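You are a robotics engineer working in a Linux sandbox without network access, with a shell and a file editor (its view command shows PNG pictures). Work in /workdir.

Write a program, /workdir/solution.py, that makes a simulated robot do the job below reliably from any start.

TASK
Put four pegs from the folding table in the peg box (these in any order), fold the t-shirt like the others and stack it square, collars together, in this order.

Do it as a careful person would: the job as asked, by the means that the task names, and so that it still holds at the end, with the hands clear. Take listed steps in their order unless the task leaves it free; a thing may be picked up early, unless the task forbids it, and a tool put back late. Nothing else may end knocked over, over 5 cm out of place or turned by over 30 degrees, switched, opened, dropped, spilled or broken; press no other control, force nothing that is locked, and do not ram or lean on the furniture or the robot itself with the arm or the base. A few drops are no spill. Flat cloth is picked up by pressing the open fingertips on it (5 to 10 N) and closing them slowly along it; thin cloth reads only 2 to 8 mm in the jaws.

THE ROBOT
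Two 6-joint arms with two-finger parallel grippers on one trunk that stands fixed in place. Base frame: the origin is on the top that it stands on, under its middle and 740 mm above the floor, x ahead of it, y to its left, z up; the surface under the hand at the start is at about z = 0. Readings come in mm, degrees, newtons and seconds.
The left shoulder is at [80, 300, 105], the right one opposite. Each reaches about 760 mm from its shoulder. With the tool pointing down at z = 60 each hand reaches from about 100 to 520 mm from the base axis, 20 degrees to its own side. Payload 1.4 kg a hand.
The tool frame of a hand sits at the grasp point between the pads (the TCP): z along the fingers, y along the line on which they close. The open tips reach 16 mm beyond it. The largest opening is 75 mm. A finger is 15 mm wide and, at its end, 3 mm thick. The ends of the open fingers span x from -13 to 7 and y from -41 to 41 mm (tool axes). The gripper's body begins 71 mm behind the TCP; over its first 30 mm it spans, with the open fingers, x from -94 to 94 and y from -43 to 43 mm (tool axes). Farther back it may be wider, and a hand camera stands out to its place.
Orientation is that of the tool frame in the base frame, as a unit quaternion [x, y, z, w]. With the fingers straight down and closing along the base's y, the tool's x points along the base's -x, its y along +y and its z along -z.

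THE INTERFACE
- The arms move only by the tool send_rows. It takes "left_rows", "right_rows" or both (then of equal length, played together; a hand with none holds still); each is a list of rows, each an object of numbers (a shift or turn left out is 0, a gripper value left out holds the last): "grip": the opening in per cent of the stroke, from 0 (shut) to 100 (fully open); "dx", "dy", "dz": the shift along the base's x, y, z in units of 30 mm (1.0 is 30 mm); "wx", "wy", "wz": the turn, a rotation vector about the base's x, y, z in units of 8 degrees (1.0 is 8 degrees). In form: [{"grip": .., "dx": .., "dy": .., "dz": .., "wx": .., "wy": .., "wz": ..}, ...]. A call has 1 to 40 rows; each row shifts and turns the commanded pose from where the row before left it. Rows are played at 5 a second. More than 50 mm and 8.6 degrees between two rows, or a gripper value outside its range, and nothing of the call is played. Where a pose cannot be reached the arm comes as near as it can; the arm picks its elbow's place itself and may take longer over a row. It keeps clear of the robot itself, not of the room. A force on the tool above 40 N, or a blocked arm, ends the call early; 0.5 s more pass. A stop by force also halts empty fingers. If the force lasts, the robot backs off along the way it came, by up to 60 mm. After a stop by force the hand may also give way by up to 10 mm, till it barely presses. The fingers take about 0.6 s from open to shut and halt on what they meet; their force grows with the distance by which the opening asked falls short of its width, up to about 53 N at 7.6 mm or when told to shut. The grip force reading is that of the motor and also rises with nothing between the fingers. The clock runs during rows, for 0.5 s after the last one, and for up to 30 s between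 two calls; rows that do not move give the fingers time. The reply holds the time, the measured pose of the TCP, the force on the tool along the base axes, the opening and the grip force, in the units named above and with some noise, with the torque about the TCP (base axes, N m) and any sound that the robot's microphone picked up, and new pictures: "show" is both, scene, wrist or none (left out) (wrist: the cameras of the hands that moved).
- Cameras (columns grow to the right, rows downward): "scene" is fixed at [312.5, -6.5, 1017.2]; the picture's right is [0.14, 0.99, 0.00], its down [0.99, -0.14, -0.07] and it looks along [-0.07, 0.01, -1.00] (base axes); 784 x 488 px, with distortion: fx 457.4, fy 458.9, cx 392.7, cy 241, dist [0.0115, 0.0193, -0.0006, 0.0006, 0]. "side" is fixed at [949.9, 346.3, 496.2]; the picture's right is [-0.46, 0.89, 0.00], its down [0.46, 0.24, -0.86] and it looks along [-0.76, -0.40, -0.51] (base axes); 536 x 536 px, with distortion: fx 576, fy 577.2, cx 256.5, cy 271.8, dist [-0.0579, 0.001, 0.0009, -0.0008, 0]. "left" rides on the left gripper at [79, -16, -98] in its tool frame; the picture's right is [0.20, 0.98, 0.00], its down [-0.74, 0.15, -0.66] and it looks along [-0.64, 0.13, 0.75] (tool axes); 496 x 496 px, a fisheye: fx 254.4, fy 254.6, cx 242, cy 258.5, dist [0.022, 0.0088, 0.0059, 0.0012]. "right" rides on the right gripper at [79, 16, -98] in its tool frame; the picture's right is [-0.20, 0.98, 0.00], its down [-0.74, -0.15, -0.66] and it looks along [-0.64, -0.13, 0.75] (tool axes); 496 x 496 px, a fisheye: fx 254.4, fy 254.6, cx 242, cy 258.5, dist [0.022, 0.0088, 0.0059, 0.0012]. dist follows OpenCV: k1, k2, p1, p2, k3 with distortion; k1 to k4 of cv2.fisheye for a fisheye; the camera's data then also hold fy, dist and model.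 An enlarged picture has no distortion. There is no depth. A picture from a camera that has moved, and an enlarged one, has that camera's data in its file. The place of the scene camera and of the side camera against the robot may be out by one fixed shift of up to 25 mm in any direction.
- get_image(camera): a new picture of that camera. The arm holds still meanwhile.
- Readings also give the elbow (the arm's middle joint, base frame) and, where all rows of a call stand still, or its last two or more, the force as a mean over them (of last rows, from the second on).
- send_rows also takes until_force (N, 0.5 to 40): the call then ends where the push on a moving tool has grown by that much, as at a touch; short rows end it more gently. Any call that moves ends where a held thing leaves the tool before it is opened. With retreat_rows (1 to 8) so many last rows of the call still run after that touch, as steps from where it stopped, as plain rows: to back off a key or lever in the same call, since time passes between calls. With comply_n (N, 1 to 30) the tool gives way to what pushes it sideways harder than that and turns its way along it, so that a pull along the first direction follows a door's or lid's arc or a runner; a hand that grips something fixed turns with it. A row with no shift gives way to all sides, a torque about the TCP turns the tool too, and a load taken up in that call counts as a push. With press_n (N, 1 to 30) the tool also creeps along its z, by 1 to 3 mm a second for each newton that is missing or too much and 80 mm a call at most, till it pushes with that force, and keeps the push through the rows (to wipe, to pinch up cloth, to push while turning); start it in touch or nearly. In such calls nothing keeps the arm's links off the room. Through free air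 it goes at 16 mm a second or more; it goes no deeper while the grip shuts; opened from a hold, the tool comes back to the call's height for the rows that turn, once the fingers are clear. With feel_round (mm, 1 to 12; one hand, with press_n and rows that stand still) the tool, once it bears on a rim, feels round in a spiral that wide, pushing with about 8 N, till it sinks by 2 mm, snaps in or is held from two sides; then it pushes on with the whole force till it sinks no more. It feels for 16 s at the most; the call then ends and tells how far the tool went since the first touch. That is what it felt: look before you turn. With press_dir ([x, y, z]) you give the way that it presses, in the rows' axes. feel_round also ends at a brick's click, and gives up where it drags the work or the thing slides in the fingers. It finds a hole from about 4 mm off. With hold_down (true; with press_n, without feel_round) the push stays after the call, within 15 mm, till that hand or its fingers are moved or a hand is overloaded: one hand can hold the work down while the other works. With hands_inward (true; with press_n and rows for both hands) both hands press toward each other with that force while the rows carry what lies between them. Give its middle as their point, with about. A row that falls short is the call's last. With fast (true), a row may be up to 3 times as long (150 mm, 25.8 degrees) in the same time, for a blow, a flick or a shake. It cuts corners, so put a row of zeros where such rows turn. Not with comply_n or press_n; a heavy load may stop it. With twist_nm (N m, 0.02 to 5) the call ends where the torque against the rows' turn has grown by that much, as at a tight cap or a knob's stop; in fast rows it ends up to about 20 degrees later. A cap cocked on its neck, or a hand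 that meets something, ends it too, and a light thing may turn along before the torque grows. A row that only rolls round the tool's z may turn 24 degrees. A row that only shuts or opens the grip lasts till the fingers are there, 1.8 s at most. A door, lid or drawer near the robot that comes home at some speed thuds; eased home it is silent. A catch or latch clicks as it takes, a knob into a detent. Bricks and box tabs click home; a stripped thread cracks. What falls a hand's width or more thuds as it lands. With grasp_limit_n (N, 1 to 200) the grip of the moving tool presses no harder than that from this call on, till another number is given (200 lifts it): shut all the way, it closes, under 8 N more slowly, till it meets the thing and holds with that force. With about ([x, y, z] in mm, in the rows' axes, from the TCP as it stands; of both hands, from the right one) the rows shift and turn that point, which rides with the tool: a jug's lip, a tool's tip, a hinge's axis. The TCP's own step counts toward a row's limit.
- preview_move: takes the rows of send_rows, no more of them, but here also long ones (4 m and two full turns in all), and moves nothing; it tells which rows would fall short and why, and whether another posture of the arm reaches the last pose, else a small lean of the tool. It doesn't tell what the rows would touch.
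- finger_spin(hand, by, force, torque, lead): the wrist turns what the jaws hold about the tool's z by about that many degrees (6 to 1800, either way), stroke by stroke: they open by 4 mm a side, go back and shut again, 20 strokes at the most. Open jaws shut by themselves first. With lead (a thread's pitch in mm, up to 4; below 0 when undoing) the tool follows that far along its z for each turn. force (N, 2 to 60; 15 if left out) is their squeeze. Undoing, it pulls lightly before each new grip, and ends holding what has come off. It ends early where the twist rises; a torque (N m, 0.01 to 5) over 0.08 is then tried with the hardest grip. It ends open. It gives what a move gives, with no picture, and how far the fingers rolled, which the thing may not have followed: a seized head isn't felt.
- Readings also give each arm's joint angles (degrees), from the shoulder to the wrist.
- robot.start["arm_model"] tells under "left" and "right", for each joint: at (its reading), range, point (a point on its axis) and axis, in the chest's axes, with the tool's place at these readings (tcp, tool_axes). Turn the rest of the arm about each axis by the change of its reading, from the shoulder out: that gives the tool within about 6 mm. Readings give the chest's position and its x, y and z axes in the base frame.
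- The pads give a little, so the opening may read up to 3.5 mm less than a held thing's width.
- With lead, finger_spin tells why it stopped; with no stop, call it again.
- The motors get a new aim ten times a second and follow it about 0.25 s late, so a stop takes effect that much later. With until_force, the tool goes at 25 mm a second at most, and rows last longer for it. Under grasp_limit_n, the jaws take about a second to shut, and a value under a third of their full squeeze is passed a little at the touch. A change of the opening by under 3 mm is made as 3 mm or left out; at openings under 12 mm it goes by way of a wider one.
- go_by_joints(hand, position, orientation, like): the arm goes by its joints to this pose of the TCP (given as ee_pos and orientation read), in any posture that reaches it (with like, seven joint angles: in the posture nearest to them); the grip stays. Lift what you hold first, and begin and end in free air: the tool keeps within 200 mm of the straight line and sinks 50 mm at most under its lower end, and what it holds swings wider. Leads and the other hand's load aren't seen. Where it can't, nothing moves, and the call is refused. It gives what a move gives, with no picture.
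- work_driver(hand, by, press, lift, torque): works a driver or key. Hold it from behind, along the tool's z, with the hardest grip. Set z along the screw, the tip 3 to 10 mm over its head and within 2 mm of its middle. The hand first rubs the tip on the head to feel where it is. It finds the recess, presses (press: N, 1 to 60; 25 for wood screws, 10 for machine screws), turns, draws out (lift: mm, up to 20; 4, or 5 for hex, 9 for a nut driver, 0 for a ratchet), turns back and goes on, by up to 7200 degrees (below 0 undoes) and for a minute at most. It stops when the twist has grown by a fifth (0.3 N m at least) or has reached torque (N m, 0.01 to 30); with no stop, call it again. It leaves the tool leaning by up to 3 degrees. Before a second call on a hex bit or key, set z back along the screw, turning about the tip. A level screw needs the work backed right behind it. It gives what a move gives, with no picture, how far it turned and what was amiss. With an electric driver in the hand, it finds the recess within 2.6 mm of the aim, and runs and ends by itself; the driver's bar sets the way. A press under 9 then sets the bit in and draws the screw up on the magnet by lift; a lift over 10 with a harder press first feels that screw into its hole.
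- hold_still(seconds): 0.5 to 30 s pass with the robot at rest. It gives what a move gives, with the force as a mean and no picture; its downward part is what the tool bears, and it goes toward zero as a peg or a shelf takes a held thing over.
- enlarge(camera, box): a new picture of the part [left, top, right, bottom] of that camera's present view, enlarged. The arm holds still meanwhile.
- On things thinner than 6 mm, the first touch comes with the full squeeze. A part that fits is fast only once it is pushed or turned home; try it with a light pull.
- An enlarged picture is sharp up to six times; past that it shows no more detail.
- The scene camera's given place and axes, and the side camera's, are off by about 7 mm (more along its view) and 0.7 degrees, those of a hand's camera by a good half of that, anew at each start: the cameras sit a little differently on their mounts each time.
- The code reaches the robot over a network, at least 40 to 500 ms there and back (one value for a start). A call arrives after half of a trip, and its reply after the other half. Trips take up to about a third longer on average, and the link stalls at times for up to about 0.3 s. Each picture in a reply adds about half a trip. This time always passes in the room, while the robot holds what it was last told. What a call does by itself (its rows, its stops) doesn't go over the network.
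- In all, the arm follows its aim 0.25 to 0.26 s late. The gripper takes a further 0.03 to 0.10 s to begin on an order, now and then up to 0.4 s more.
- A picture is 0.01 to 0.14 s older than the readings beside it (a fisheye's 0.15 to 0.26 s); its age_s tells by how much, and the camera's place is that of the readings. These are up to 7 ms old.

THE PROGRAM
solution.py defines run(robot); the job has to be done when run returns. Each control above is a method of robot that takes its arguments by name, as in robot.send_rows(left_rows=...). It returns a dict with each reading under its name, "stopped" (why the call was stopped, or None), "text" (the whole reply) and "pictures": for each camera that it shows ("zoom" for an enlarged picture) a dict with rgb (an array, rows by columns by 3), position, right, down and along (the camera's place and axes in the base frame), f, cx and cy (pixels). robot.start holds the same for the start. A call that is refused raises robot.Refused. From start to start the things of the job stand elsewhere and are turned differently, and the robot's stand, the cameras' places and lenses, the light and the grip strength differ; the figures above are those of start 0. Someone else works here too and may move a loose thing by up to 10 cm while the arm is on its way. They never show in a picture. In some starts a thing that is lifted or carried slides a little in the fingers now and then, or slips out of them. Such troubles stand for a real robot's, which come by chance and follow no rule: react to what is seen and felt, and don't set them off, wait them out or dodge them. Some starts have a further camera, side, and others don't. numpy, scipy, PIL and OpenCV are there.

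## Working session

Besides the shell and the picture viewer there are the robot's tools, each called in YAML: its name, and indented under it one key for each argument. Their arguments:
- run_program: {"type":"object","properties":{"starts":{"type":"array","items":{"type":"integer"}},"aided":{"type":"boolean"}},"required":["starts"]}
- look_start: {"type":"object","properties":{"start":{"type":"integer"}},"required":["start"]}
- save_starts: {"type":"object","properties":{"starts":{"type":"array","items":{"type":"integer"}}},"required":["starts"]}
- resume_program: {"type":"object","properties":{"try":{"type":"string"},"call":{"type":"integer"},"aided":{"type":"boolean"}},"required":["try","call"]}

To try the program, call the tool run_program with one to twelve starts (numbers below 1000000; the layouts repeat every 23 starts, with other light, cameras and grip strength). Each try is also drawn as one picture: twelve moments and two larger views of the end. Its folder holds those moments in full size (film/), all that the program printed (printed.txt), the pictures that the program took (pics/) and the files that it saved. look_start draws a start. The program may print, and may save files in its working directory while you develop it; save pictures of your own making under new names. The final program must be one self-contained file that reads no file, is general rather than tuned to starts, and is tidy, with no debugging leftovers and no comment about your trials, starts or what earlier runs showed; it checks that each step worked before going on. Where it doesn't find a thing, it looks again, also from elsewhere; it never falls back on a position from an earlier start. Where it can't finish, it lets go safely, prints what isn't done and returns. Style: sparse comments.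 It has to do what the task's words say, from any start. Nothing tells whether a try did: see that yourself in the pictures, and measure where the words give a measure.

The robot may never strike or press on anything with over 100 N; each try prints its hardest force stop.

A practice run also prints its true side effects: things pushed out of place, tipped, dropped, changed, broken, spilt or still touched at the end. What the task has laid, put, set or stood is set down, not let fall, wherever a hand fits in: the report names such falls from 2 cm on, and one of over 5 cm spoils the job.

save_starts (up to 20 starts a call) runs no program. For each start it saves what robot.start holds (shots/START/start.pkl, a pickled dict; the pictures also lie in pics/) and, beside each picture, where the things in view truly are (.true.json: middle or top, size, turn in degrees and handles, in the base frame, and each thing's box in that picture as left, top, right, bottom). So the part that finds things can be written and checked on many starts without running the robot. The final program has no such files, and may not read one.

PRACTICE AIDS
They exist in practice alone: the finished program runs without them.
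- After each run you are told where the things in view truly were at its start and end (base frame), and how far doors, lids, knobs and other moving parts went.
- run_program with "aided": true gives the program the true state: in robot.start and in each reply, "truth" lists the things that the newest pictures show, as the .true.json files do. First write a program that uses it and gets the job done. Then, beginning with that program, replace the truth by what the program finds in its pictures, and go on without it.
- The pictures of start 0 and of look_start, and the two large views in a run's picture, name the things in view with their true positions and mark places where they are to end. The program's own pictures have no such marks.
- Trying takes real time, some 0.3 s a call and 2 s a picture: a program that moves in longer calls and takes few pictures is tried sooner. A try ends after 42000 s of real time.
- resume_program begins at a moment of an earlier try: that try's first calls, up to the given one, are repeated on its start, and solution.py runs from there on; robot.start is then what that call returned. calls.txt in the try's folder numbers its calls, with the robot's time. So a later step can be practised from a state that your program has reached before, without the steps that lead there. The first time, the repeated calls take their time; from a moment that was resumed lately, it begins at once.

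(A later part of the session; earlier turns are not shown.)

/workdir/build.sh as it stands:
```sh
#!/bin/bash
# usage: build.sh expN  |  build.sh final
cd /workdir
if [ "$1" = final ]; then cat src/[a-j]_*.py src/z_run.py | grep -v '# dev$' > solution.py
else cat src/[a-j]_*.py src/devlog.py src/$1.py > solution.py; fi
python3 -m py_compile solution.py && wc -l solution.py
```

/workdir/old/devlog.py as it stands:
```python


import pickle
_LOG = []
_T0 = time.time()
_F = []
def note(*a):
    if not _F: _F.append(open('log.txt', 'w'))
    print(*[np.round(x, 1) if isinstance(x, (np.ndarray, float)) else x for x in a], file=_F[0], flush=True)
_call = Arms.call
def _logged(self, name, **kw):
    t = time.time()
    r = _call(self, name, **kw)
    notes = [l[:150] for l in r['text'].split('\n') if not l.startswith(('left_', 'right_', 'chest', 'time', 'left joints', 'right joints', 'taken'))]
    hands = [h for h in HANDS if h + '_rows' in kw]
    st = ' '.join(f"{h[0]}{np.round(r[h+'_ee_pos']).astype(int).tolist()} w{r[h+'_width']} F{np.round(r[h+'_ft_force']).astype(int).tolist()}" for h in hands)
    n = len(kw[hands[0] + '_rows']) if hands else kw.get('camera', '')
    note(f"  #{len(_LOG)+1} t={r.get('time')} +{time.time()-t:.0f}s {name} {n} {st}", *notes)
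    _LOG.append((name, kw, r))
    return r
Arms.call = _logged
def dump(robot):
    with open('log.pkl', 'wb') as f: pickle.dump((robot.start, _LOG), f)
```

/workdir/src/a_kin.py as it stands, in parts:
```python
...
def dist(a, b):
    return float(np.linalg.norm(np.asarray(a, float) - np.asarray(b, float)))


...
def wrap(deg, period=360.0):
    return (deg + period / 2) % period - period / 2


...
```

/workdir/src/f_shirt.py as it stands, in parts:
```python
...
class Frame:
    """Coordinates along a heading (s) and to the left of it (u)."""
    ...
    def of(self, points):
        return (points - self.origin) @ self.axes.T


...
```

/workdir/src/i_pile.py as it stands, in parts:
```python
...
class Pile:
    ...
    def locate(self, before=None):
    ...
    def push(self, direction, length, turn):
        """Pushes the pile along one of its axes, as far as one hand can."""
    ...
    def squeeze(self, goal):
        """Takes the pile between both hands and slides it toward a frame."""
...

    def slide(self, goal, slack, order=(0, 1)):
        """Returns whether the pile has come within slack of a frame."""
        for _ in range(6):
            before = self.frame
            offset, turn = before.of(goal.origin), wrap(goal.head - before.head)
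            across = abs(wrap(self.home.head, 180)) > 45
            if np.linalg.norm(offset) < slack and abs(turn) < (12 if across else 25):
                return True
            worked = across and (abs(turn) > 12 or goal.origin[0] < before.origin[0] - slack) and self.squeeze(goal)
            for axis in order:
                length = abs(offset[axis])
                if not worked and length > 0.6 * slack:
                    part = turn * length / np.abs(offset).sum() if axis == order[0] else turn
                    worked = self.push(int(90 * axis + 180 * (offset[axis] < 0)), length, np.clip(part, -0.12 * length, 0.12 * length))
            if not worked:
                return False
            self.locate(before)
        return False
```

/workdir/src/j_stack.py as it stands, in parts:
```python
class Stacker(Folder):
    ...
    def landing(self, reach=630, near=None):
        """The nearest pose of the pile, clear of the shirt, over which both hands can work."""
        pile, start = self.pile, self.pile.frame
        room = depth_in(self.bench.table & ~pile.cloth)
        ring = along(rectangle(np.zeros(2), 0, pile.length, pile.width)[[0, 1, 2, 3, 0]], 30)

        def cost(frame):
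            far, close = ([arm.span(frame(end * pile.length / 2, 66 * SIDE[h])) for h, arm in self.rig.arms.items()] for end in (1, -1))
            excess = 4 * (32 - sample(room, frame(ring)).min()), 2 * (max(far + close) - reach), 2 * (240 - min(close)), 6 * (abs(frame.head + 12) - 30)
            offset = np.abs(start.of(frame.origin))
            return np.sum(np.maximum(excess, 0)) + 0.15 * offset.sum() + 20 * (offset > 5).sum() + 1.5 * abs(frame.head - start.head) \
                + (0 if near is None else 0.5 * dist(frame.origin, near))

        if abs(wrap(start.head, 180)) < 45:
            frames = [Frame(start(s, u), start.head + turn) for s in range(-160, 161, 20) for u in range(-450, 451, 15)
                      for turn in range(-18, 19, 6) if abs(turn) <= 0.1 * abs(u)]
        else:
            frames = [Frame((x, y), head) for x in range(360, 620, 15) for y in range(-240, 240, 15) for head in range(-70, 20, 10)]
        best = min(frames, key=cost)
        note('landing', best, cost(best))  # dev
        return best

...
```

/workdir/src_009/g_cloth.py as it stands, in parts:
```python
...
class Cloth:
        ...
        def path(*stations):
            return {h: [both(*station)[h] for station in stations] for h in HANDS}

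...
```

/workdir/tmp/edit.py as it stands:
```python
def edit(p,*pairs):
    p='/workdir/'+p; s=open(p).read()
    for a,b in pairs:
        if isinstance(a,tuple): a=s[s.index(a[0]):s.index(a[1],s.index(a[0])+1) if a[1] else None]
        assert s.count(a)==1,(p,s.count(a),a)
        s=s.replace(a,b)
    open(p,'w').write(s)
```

```bash
cd /workdir && cat src/a_kin.py src/b_rig.py
```

```text
"""Puts the pegs in their box, then spreads, folds and stacks the t-shirt."""
import itertools
import math

import cv2
import numpy as np
from scipy import ndimage, optimize
from scipy.spatial.transform import Rotation as Rot

HANDS = ('left', 'right')
SIDE = {'left': 1.0, 'right': -1.0}
OTHER = {'left': 'right', 'right': 'left'}
UP = np.array([0.0, 0.0, 1.0])


class Failed(Exception):
    """A step that could not be completed."""


def unit(v):
    v = np.asarray(v, float)
    return v / max(np.linalg.norm(v), 1e-9)


def dist(a, b):
    return float(np.linalg.norm(np.asarray(a, float) - np.asarray(b, float)))


def at(p, z):
    return np.array([p[0], p[1], z], float)


def heading(v):
    return math.degrees(math.atan2(v[1], v[0]))


def way(deg):
    return np.array([math.cos(math.radians(deg)), math.sin(math.radians(deg))])


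def wrap(deg, period=360.0):
    return (deg + period / 2) % period - period / 2


def rot_z(deg):
    c, s = way(deg)
    return np.array([[c, -s, 0], [s, c, 0], [0, 0, 1]])


def rot_y(deg):
    c, s = way(deg)
    return np.array([[c, 0, s], [0, 1, 0], [-s, 0, c]])


def rot_x(deg):
    c, s = way(deg)
    return np.array([[1, 0, 0], [0, c, -s], [0, s, c]])


def rotation(vector):
    return cv2.Rodrigues(np.radians(np.asarray(vector, float)))[0]


def turn_between(A, B):
    return Rot.from_matrix(B @ A.T).as_rotvec(degrees=True)


def waypoint(p, z, yaw=0.0, lean=(0.0, 0.0)):
    """[x, y, z, yaw, lean x, lean y]: the jaws close across the yaw, the fingers point along the lean."""
    return np.array([p[0], p[1], z, yaw, lean[0], lean[1]], float)


def raised(w, z):
    return waypoint(w, z, w[3], w[4:])


def moved(w, start, goal):
    """A waypoint that rides along from one pose (centre, heading) to another."""
    spin = rot_z(goal[1] - start[1])[:2, :2]
    return waypoint(goal[0] + spin @ (w[:2] - start[0]), w[2], w[3] + goal[1] - start[1], spin @ w[4:])


def attitude(w):
    toward = heading(w[4:])
    return rot_z(toward) @ rot_y(180 - math.hypot(w[4], w[5])) @ rot_z(toward - w[3])


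def tip_drop(w, opening):
    """How far the lowest point of the fingertips lies under the TCP."""
    down = -attitude(w)[2]
    return 16 * down[2] + 6 * abs(down[0]) + (opening / 2 + 2) * abs(down[1])


class Arm:
    """Kinematics of one arm, with the measured errors of its joints, its camera mount and its place."""
    UPPER, FORE, WRIST, BEND = 264.1, 252.2, 74.1, 13.76
    TOOL = np.array([44.0, 0.0, 166.2])
    LOW = np.array([-148.0, -88, 30, -88, 2, -118])
    HIGH = np.array([173.0, 118, 175, 88, 178, 118])
    GRIPPER = np.array([(-44, 0, -130), *itertools.product((-72, -44, -16), (-22, 22), [-88]), (0, 0, -45), (0, 0, -15),
                        (0, 0, 8), (85, -17, -105), (50, -10, -115)], float)
    SHELL = np.vstack([list(itertools.product((-94, -67, -40, -12, 15), (-43, 0, 43), (-71, -101))),
                       list(itertools.product((-20, 9), (-12, 12), (-25, -45))), (79, -16, -98) + 17 * np.vstack([np.eye(3), -np.eye(3)])])
    RADII = np.array([42] * 4 + [47] * 4 + [40] * 7 + [44] * 2 + [35] + [20] * 6 + [16, 14, 10, 19, 10], float)

    def __init__(self, hand):
        self.side = SIDE[hand]
        self.base = np.array([60.0, 300.0 * self.side])
        self.errors = np.zeros(18)

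    def joints(self, p, R):
        w = p - R @ self.TOOL - at(self.base, 105.0)
        az = math.atan2(w[1], w[0])
        out = np.array([math.cos(az), math.sin(az), 0.0])
        z = R[:, 2]
        pitch = (math.atan2(z @ out, z[2]) + 1) % (2 * math.pi) - 1
        swing = math.asin(max(-1.0, min(1.0, z[1] * out[0] - z[0] * out[1])))
        r = math.hypot(w[0], w[1]) - 20 - self.WRIST * math.sin(pitch)
        h = w[2] - self.WRIST * math.cos(pitch)
        c = max(-1.0, min(1.0, (r * r + h * h - self.UPPER ** 2 - self.FORE ** 2) / (2 * self.UPPER * self.FORE)))
        elbow = math.acos(c)
        q2 = math.degrees(math.atan2(r, h) - math.atan2(self.FORE * math.sin(elbow), self.UPPER + self.FORE * c))
        q3 = math.degrees(elbow) + self.BEND
        x0 = out * math.cos(pitch) - UP * math.sin(pitch)
        roll = math.atan2(-R[:, 1] @ x0, R[:, 0] @ x0)
        return np.array([-self.side * math.degrees(az), q2, q3, math.degrees(pitch) - q2 - q3,
                         90 + self.side * math.degrees(swing), -self.side * math.degrees(roll)])

    def links(self, q):
        """Upper arm, forearm and wrist link as (up, out) vectors."""
        return np.array([self.UPPER * way(q[1]), self.FORE * way(q[1] + q[2] - self.BEND), self.WRIST * way(sum(q[1:4]))])

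    def pose(self, q):
        up, out = self.links(q).sum(0)
        az = -self.side * q[0]
        R = rot_z(az) @ rot_y(sum(q[1:4])) @ rot_x(self.side * (90 - q[4])) @ rot_z(-self.side * q[5])
        return at(self.base + (20 + out) * way(az), 105 + up) + R @ self.TOOL, R

    def slack(self, q):
        """True less read joint angles: fixed offsets, and sag that grows with the lever."""
        levers = np.cumsum((self.links(q)[:, 1] * (1, 1, 1.8))[::-1])[::-1]
        slack = self.errors[:6].copy()
        slack[1:4] += self.errors[6:9] * (levers - (300, 150, 60)) / 300
        return slack

    def true_pose(self, p, R):
        q = self.joints(p, R)
        nominal, true = self.pose(q), self.pose(q + self.slack(q))
        return p + true[0] - nominal[0] + self.errors[15:], true[1] @ nominal[1].T @ R

    def order(self, w):
        """The pose to command so that the tool truly comes to a waypoint."""
        q = self.joints(w[:3] - self.errors[15:], attitude(w))
        return self.pose(q - self.slack(q - self.slack(q)))

    def margin(self, w):
        q = self.joints(w[:3] - self.errors[15:], attitude(w))
        if q[2] < self.BEND + 1:
            return -99.0
        q = q - self.slack(q)
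        return min((q - self.LOW).min(), (self.HIGH - q).min())

    def spheres(self, w):
        """Centres of the balls of RADII that stand for the arm at a waypoint."""
        p, R = self.order(w)
        q = self.joints(p, R)
        elbow, wrist, head = np.cumsum(self.links(q), 0)
        knee, motor = elbow + 60 * way(q[1] + q[2] - 90), way(sum(q[1:4]) - 90)
        up, out = np.array([*np.linspace((0, 0), elbow, 6)[1:5], elbow, elbow, knee, knee, *np.linspace(knee, wrist, 7)[1:],
                            head, head + 30 * motor, head + 58 * motor]).T
        aside = np.r_[[0] * 4, [-22, 22] * 2, [0] * 9]
        arm = np.c_[self.base + np.c_[20 + out, aside] @ rot_z(self.side * q[0])[:2, :2], 105 + up]
        return np.vstack([arm, p + self.GRIPPER * (1, self.side, 1) @ R.T])

    def shell(self, w):
        """Points on the gripper's body and camera."""
        return w[:3] + self.SHELL * (1, self.side, 1) @ attitude(w).T

    def sweep(self, path):
        """The arm's spheres at the waypoints of a path and between them."""
        path = np.atleast_2d(path)
        halves = np.repeat(path, 2, 0)
        return np.array([self.spheres(self.within(w)) for w in (halves[1:] + halves[:-1]) / 2])

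    def room(self, spheres):
        """How far the arm stays off the trunk and off its own foot."""
        def off(place, top):
            return np.hypot(np.linalg.norm(spheres[..., :2] - place, axis=-1), np.maximum(spheres[..., 2] - top, 0)) - self.RADII

        return min(off(0, 900).min() - 20, off(0, 60).min() - 56, off(self.base, 120)[..., -len(self.GRIPPER):].min() - 75)

    def radial(self, p):
        return heading(p[:2] - self.base)

    def span(self, p):
        return dist(p[:2], self.base)

    def fitted(self, w, room=3.0):
        """The waypoint, leaned outward as far as the arm needs; None if out of reach."""
        out = np.r_[0, 0, 0, 0, unit(w[:2] - self.base)]
        for extra in range(0, 130, 3):
            if self.margin(w + extra * out) > room:
                return w + extra * out
        return None

    def within(self, w, room=3.0):
        """The nearest waypoint that the arm can take."""
        w = np.array(w, float)
        for _ in range(25):
            fit = self.fitted(w, room)
            if fit is not None:
                return fit
            w[:3] += 15 * unit(at(self.base + 380 * unit(w[:2] - self.base), 200) - w[:3])
            w[3] += np.clip(self.radial(w) - w[3], -4, 4)
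        return w

    def yaws(self, p, closing):
        """The yaws within the wrist's range with which the jaws close along a heading."""
        az = self.radial(p)
        roll = wrap(closing + 90 - az, 180)
        return [az + r for r in (roll, roll - math.copysign(180, roll)) if abs(r) < 112]

    def describe(self, p, R):
        lean = math.degrees(math.acos(max(-1.0, min(1.0, -R[2, 2])))) * unit(R[:2, 2])
        flat = attitude(waypoint(p, 0, 0, lean)).T @ R
        az = self.radial(p)
        return waypoint(p, p[2], az + wrap(-heading(flat[:, 0]) - az), lean)

    def route(self, start, end, height):
        """Up, round the arm's own base and over to above the end."""
        start, end = raised(start, max(start[2], height)), raised(end, max(end[2], height))
        path = []
        for t in np.linspace(0, 1, 5):
            w = start + t * (end - start)
            az = self.radial(start) + t * (self.radial(end) - self.radial(start))
            w[:2] = self.base + (self.span(start) + t * (self.span(end) - self.span(start))) * way(az)
            path.append(w)
        return path


def gaps_between(one, other):
    """The distance between both arms at each moment for which their spheres are given."""
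    return (np.linalg.norm(one[..., None, :] - other[..., None, :, :], axis=-1) - Arm.RADII - Arm.RADII[:, None]).min((-1, -2))


class Rig:
    """Plays paths of true waypoints as rows and keeps track of the commanded poses."""

    def __init__(self, robot):
        self.robot = robot
        self.last = robot.start
        self.arms = {hand: Arm(hand) for hand in HANDS}
        self.aim, self.sent = {}, {}
        self.scene_error = np.zeros(6)
        self.homes = {hand: self.reading(hand) for hand in HANDS}
        for hand in HANDS:
            self.sync(hand)

    def call(self, name, **args):
        reply = getattr(self.robot, name)(**args)
        if 'left_ee_pos' in reply:
            self.last = reply
        return reply

    def reading(self, hand):
        return np.array(self.last[hand + '_ee_pos'], float), Rot.from_quat(self.last[hand + '_orientation']).as_matrix()

    def pos(self, hand):
        return self.arms[hand].true_pose(*self.reading(hand))[0]

    def width(self, hand):
        return float(self.last[hand + '_width'])

    def sync(self, hand, pose=None):
        self.sent[hand] = pose or self.reading(hand)
        self.aim[hand] = self.arms[hand].describe(*self.arms[hand].true_pose(*self.sent[hand]))

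    def here(self, hand, z=None, shift=(0.0, 0.0)):
        w = self.aim[hand]
        return waypoint(w[:2] + shift, w[2] if z is None else z, w[3], w[4:])

    def track(self, paths, speeds):
        """Cuts paths with equally many waypoints into rows; also tells the row at which each leg begins."""
        knots = {h: [self.aim[h]] + [self.arms[h].within(w) for w in np.atleast_2d(p)] for h, p in paths.items()}
        track = {h: [k[0]] for h, k in knots.items()}
        lead, begins = next(iter(paths)), []
        for i, speed in enumerate(np.broadcast_to(speeds, len(knots[lead]) - 1)):
            begins.append(len(track[lead]) - 1)
            limit = (135.0, 23.0) if speed > 230 else (47.0, 8.0)
            count = max(self.steps(k[i], k[i + 1], speed / 5, min(limit[1], max(8.0, speed / 22))) for k in knots.values())
            for j in range(1, count + 1):
                goal = {h: self.arms[h].within(k[i] + (k[i + 1] - k[i]) * j / count, 1.5) for h, k in knots.items()}
                parts = max(self.steps(track[h][-1], goal[h], *limit) for h in knots)
                for h in knots:
                    track[h] += list(np.linspace(track[h][-1], goal[h], parts + 1)[1:])
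        return {h: t[1:] for h, t in track.items()}, begins

    @staticmethod
    def steps(a, b, length, angle):
        turn = max(np.linalg.norm(turn_between(attitude(a), attitude(b))), abs(b[3] - a[3]))
        return max(1, math.ceil(max(dist(a[:3], b[:3]) / length, turn / angle)))

    def rows(self, hand, poses):
        rows = []
        for (p, R), (q, S) in zip([self.sent[hand]] + poses, poses):
            values = np.r_[(q - p) / 30, turn_between(R, S) / 8]
            rows.append(dict(zip(('dx', 'dy', 'dz', 'wx', 'wy', 'wz'), map(float, values))))
        return rows

    def move(self, paths, speed=230.0, opening=None, rest=0, **options):
        """Follows the paths; speed and opening (mm) may be given per leg. Returns whether all rows ran."""
        track, begins = self.track(paths, speed)
        orders = {row: w for row, w in zip(begins, opening if isinstance(opening, list) else [opening]) if w is not None}
        return self.play({h: t + t[-1:] * rest for h, t in track.items()}, orders, **options)

    def play(self, track, orders, **options):
        poses = {h: [self.arms[h].order(w) for w in t] for h, t in track.items()}
        rows = {h: self.rows(h, p) for h, p in poses.items()}
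        for hand, (i, opening) in itertools.product(rows, orders.items()):
            rows[hand][i]['grip'] = float(np.clip(opening / 0.75, 0, 100))
        sizes = np.array([[math.hypot(r['dx'], r['dy'], r['dz']) * 30 / 49.8, math.hypot(r['wx'], r['wy'], r['wz']) * 8 / 8.55]
                          for hand_rows in rows.values() for r in hand_rows])
        if sizes.max() > 1:
            options['fast'] = True
        for first in range(0, len(sizes) // len(rows), 40):
            reply = self.call('send_rows', **{h + '_rows': r[first:first + 40] for h, r in rows.items()}, **options)
            cut_short = bool(reply.get('stopped')) or 'approached as far' in reply.get('text', '')
            for hand in rows:
                last = min(first + 40, len(rows[hand])) - 1
                self.aim[hand], self.sent[hand] = track[hand][last], poses[hand][last]
                if cut_short:
                    self.sync(hand)
            if cut_short:
                return False
        return True

    def jaws(self, hand, opening, **options):
        return self.move({hand: self.here(hand)}, opening=opening, **options)

    def ways(self, goals, height=150.0):
        """Plans for going to the goals, the best first: high or low, the hands together or one after the other."""
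        found = []
        for heights in itertools.product((height, 85.0), repeat=len(goals)):
            paths = {h: self.arms[h].route(self.aim[h], w, z) + [w] for (h, w), z in zip(goals.items(), heights)}
            swept = {h: self.arms[h].sweep([self.aim[h]] + paths.get(h, [])) for h in HANDS}
            plans = [([paths], gaps_between(*swept.values()))]
            for one, other in itertools.permutations(goals, 2):
                gaps = np.r_[gaps_between(swept[one], swept[other][0]), gaps_between(swept[one][-1], swept[other])]
                plans.append(([{one: paths[one]}, {other: paths[other]}], gaps))
            found += [(np.sum(np.maximum(18 - gaps, 0) ** 2) + 30 * len(plan) + 20 * heights.count(85.0), plan) for plan, gaps in plans]
        return [plan for _, plan in sorted(found, key=lambda option: option[0])]

    def travel(self, goals, height=150.0, **options):
        """Goes over everything on the table to the goals."""
        for attempt in range(5):
            plans = self.ways(goals, height)
            if all(self.move(paths, speed=430, **options) for paths in plans[attempt % len(plans)]):
                return True
        return False

    def park(self, hands=HANDS):
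        goals = {h: waypoint((115, 600 * SIDE[h]), 200, 80 * SIDE[h]) for h in hands}
        goals = {h: w for h, w in goals.items() if dist(self.aim[h][:3], w[:3]) > 25}
        if goals:
            self.travel(goals, rest=1)
        for hand in goals:
            if dist(self.reading(hand)[0], self.sent[hand][0]) > 5:
                self.sync(hand)

    def can_follow(self, paths):
        """Whether the arms, coming from where they are, take these waypoints without meeting the robot."""
        track = {hand: [self.aim[hand]] for hand in paths}
        for leg in self.ways({h: path[0] for h, path in paths.items()})[0] + [paths]:
            count = len(next(iter(leg.values())))
            for hand in paths:
                track[hand] += list(leg.get(hand, track[hand][-1:] * count))
        rows = {h + '_rows': self.rows(h, [self.arms[h].order(self.arms[h].within(w)) for w in t[1:]]) for h, t in track.items()}
        try:
            return 'fall short' not in self.call('preview_move', **rows)['text']
        except self.robot.Refused:
            return False

    def scene_view(self, region=None):
        """A picture of the scene camera, enlarged to a region's corners where those are given."""
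        picture = self.robot.start['pictures']['scene']
        if region is not None:
            pixels = View(picture).moved(self.scene_error).pixels(np.c_[region, np.zeros(len(region))])
            size = np.array(picture['rgb'].shape[1::-1]) - 1
            box = np.r_[np.clip(pixels.min(0), 0, size - 80), np.clip(pixels.max(0), 80, size)]
            picture = self.call('enlarge', camera='scene', box=[int(v) for v in box])['pictures']['zoom']
        else:
            picture = self.call('get_image', camera='scene')['pictures']['scene']
        return View(picture).moved(self.scene_error)

    def wrist_view(self, hand):
        picture = self.call('get_image', camera=hand)['pictures'][hand]
        view = View(picture)
        view.hide_gripper(*self.reading(hand), self.width(hand))
        return view.on_arm(self.arms[hand], *self.reading(hand))

    def peek(self, point, radius, hands=HANDS):
        """A wrist picture of a round patch of the table, from as straight above as an arm can manage."""
        ring = np.array([at(point + radius * way(a), 20) for a in range(0, 360, 30)])
        options = []
        for hand in hands:
            arm, picture = self.arms[hand], self.robot.start['pictures'][hand]
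            p, R = self.homes[hand]
            lens = View(picture)
            lens.hide_gripper(p, R, 0)
            az = arm.radial(point)
            for back, z, roll in itertools.product(range(-120, 281, 50), (160, 230, 300), (0, 45, -45, 90, -90)):
                w = arm.fitted(waypoint(point - back * way(az), z, az + roll))
                if w is None or arm.span(point) - back < 210 or dist(w[:2], (0, 0)) < 200:
                    continue
                turn = attitude(w) @ R.T
                view = View(picture, w[:3] + turn @ (lens.place - p), turn @ lens.axes)
                u, v = np.clip(view.pixels(ring), 0, len(lens.clear) - 1).astype(int).T
                missed = np.mean((lens.clear[v, u] == 0) | (np.minimum(u, v) < 8) | (np.maximum(u, v) > len(lens.clear) - 9))
                options.append((np.sum((ring - view.place) ** 2, 1).max() / view.place[2] ** 1.5 * (1 + 12 * missed), hand, w))
        if not options:
            return None
        _, hand, w = min(options, key=lambda option: option[0])
        self.park([OTHER[hand]])
        self.travel({hand: w}, opening=0, rest=1)
        return self.wrist_view(hand)
```

```bash
cd /workdir; cat sim/t10.py
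```

```text
from go import *
from go import _fmt
VERB[0]=0
for n in eval(sys.argv[1]):
    try: r,rig,b=setup(n,1,heap='none')
    except Exception as e: print(n,'x'); continue
    t=time.time(); c=Stacker(b); P=c.pile; short=P.home.origin[0]>620; F=c.frame
    if short:
        P.cloth=filled(rectangle(F(112,0),F.head,230,195)); goal=c.landing(640,F(225+150,0))
    else: P.cloth=filled(rectangle(F(216,0),F.head,436,195)); goal=c.landing()
    cost=LOG[-1][2]; P.locate=lambda b=None:None; LOG.clear()
    ok=P.slide(goal,25); there=P.frame; P.top=62; P.cloth[:]=False
    if short: P.slide(Frame(P.home(0,-90),P.home.head),30)
    ok2=P.slide(P.home,25,(1,0))
    print(n,_fmt([F,P.home,goal,cost,ok,there,ok2]),[_fmt(a[:2]+a[2:4]*(a[0]=='push')) if a[0]=='push' else 'sq' for a in LOG if a[0] in('push','squeeze')],round(time.time()-t))
```

```bash
cd /workdir && python3 - <<'E'
import sys; sys.path.insert(0,'tmp')
from edit import edit
edit('src/j_stack.py',
("for head in range(-70, 20, 10)]","for head in (-42, -50, -58)]"),
("0.5 * dist(frame.origin, near))","0.25 * dist(frame.origin, near))"))
E
cd sim && time python3 t10.py '(4,8,10,11,19,22,7,18,15)' 2>&1 | tail -12
```

```text
4 [[[132, -10], 0], [[681, -121], -110.0], [[525, 105], -42], 231.1, True, [[525, 105], -42.0], True] ['sq', 'sq', ['push', 'right', 90, 90.0]] 12
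8 [[[124, 10], -5], [[710, -77], -120.0], [[525, 105], -42], 237.1, True, [[525, 105], -42.0], True] ['sq', 'sq', ['push', 'left', 90, 90.0]] 11
10 [[[116, 0], 0], [[706, -101], -102.0], [[525, 75], -42], 204.8, True, [[525, 75], -42.0], True] ['sq', 'sq', ['push', 'right', 90, 90.0]] 12
11 [[[116, 0], 0], [[691, -65], -104.0], [[525, 75], -42], 199.1, True, [[525, 75], -42.0], True] ['sq', 'sq', ['push', 'right', 90, 90.0]] 11
19 [[[116, 0], 0], [[720, -133], -79.0], [[525, 75], -42], 177.0, True, [[525, 75], -42.0], True] ['sq', 'sq', ['push', 'right', 90, 90.0]] 11
22 [[[108, 0], 0], [[681, -71], -61.0], [[510, 45], -42], 127.0, True, [[510, 45], -42.0], True] ['sq', 'sq', ['push', 'right', 90, 90.0]] 11
7 [[[116, 0], 0], [[416, 447], 0.0], [[416, 252], -18.0], 82.4, True, [[414, 245], -18.0], False] [['push', 'left', 270, 195.0], ['push', 'left', 0, 29.8], ['push', 'left', 90, 192.6]] 11
18 [[[116, 0], 0], [[314, 374], 2.0], [[399, 242], -10.0], 93.4, True, [[380, 243], -10.0], False] [['push', 'left', 0, 80.0], ['push', 'left', 270, 131.5], ['push', 'left', 90, 117.6]] 11
15 [[[116, 0], 0], [[430, 443], 15.0], [[403, 234], -3.0], 142.6, True, [[379, 231], -3.0], True] [['push', 'left', 180, 80.0], ['push', 'left', 0, 18.0], ['push', 'left', 270, 197.6], ['push', 'left', 90, 214.0], ['push', 'left', 270, 15.9], ['push', 'left', 0, 65.7]] 11
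real	1m42.174s
user	1m42.122s
sys	0m0.208s
```

```bash
cd /workdir && python3 - <<'E'
import sys; sys.path.insert(0,'tmp')
from edit import edit
edit('src/i_pile.py',
(("    def slide(self, goal",None),'''    def slide(self, goal, slack):
        """Returns whether the pile has come within slack of a frame."""
        across = abs(wrap(self.home.head, 180)) > 45
        for _ in range(6):
            before = self.frame
            offset, turn = before.of(goal.origin), wrap(goal.head - before.head)
            if np.linalg.norm(offset) < slack and abs(turn) < (12 if across else 25):
                return True
            worked = across and (abs(turn) > 12 or goal.origin[0] < before.origin[0] - slack) and self.squeeze(goal)
            bend = np.clip(turn, -0.12 * abs(offset[1]), 0.12 * abs(offset[1]))
            offset = Frame(before.origin, before.head + bend / 2).of(goal.origin)
            for axis, length in enumerate(np.abs(offset)):
                if not worked and length > 0.7 * slack:
                    worked = self.push(int(90 * axis + 180 * (offset[axis] < 0)), length, axis * bend)
            if not worked:
                return False
            self.locate(before)
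        return False
'''))
edit('src/exp8.py',("P.slide(P.home,25,(1,0))","P.slide(P.home,25)"))
edit('sim/t10.py',("P.slide(P.home,25,(1,0))","P.slide(P.home,25)"),("ok,there,ok2]","ok,there,ok2,P.frame]"))
E
cd sim && (python3 t10.py '(0,1,2,3,5,6,7,9,12,4)' > ../tmp/o1.txt 2>&1 &  python3 t10.py '(13,14,15,16,17,18,20,21,8)' > ../tmp/o2.txt 2>&1; wait); cat ../tmp/o1.txt ../tmp/o2.txt | sed "s/'push', //g; s/'//g"
```

```text
0 [[[132, -10], 0], [[452, 347], -6.0], [[400, 232], -12.0], 74.8, True, [[400, 232], -12.0], True, [[452, 347], -6.0]] [[left, 180, 33.7], [left, 270, 120.2], [left, 0, 33.6], [left, 90, 123.7]] 11
1 [[[116, 0], 0], [[358, 371], -21.0], [[336, 315], -27.0], 38.0, True, [[334, 316], -27.0], True, [[358, 371], -21.0]] [[left, 270, 59.9], [left, 90, 59.9]] 11
2 [[[116, 0], 0], [[491, 451], -3.0], [[381, 262], -15.0], 105.6, True, [[383, 269], -15.0], True, [[491, 451], -3.0]] [[left, 270, 204.4], [left, 180, 78.6], [left, 0, 78.2], [left, 90, 204.3]] 12
3 [[[132, 10], -10], [[361, 296], -16.0], [[361, 296], -16.0], 25.7, True, [[361, 296], -16.0], True, [[361, 296], -16.0]] [] 2
5 [[[116, 0], 0], [[424, 407], 18.0], [[423, 217], 0.0], 166.0, True, [[423, 217], 0.0], True, [[424, 407], 18.0]] [[left, 180, 31.1], [left, 270, 182.3], [left, 0, 30.7], [left, 90, 192.0]] 12
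6 [[[140, -10], -15], [[395, 228], 7.0], [[400, 183], 7.0], 45.4, True, [[400, 183], 7.0], True, [[395, 228], 7.0]] [[left, 270, 45.0], [left, 90, 45.0]] 11
7 [[[116, 0], 0], [[416, 447], 0.0], [[416, 252], -18.0], 82.4, True, [[416, 252], -18.0], False, [[446, 442], 0.0]] [[left, 0, 30.5], [left, 270, 197.4], [left, 90, 192.6]] 12
9 [[[116, 0], 0], [[408, 436], 12.0], [[390, 233], -6.0], 129.1, True, [[390, 233], -6.0], True, [[408, 436], 12.0]] [[left, 180, 28.8], [left, 270, 197.5], [left, 0, 28.4], [left, 90, 206.4]] 11
12 [[[116, 0], 0], [[460, 422], 2.0], [[406, 240], -10.0], 105.1, True, [[407, 240], -10.0], True, [[460, 422], 2.0]] [[left, 180, 40.9], [left, 270, 181.0], [left, 0, 40.6], [left, 90, 189.5]] 12
4 [[[132, -10], 0], [[681, -121], -110.0], [[525, 105], -42], 231.1, True, [[525, 105], -42.0], True, [[681, -121], -110.0]] [sq, sq, [right, 90, 90.0]] 12
13 [[[164, -30], -5], [[367, 257], -4.0], [[404, 209], -4.0], 53.2, True, [[404, 209], -4.0], False, [[407, 254], -4.0]] [[left, 0, 40.0], [left, 270, 45.0], [left, 90, 45.0]] 11
14 [[[116, 0], 0], [[387, 453], 16.0], [[411, 226], -2.0], 138.8, True, [[415, 226], -2.0], True, [[387, 453], 16.0]] [[left, 270, 228.5], [left, 90, 228.5]] 11
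15 [[[116, 0], 0], [[430, 443], 15.0], [[403, 234], -3.0], 142.6, True, [[404, 234], -3.0], True, [[429, 443], 15.0]] [[left, 180, 48.5], [left, 270, 197.5], [left, 0, 47.9], [left, 90, 212.6]] 11
16 [[[116, 0], 0], [[429, 423], 6.0], [[408, 240], -12.0], 114.2, True, [[419, 239], -12.0], True, [[429, 423], 6.0]] [[left, 270, 184.0], [left, 90, 184.0]] 11
17 [[[116, 0], 0], [[442, 410], 21.0], [[421, 241], 9.0], 208.4, True, [[421, 241], 9.0], True, [[442, 410], 21.0]] [[left, 180, 63.9], [left, 270, 150.9], [left, 0, 63.5], [left, 90, 164.2]] 12
18 [[[116, 0], 0], [[314, 374], 2.0], [[399, 242], -10.0], 93.4, True, [[398, 242], -10.0], False, [[407, 368], 2.0]] [[left, 0, 93.7], [left, 270, 135.7], [left, 90, 125.9]] 12
20 [[[116, 0], 0], [[363, 375], -11.0], [[349, 301], -17.0], 70.2, True, [[345, 302], -17.0], True, [[363, 375], -11.0]] [[left, 270, 74.9], [left, 90, 74.9]] 11
21 [[[140, -10], -10], [[469, 274], 21.0], [[434, 196], 15.0], 180.4, True, [[435, 197], 15.0], True, [[469, 274], 21.0]] [[left, 180, 56.8], [left, 270, 60.1], [left, 0, 56.7], [left, 90, 66.0]] 11
8 [[[124, 10], -5], [[710, -77], -120.0], [[525, 105], -42], 237.1, True, [[525, 105], -42.0], True, [[710, -77], -120.0]] [sq, sq, [left, 90, 90.0]] 12
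```

```bash
cd /workdir && ./build.sh exp8 && timeout 280 python3 tmp/dry2.py 11 2>&1 | tail -5 | cut -c1-300
```

```text
1898 solution.py
the peg box could not be moved out of the way
the t-shirt could not be spread out
Failed('the peg box is not back in its place')
```

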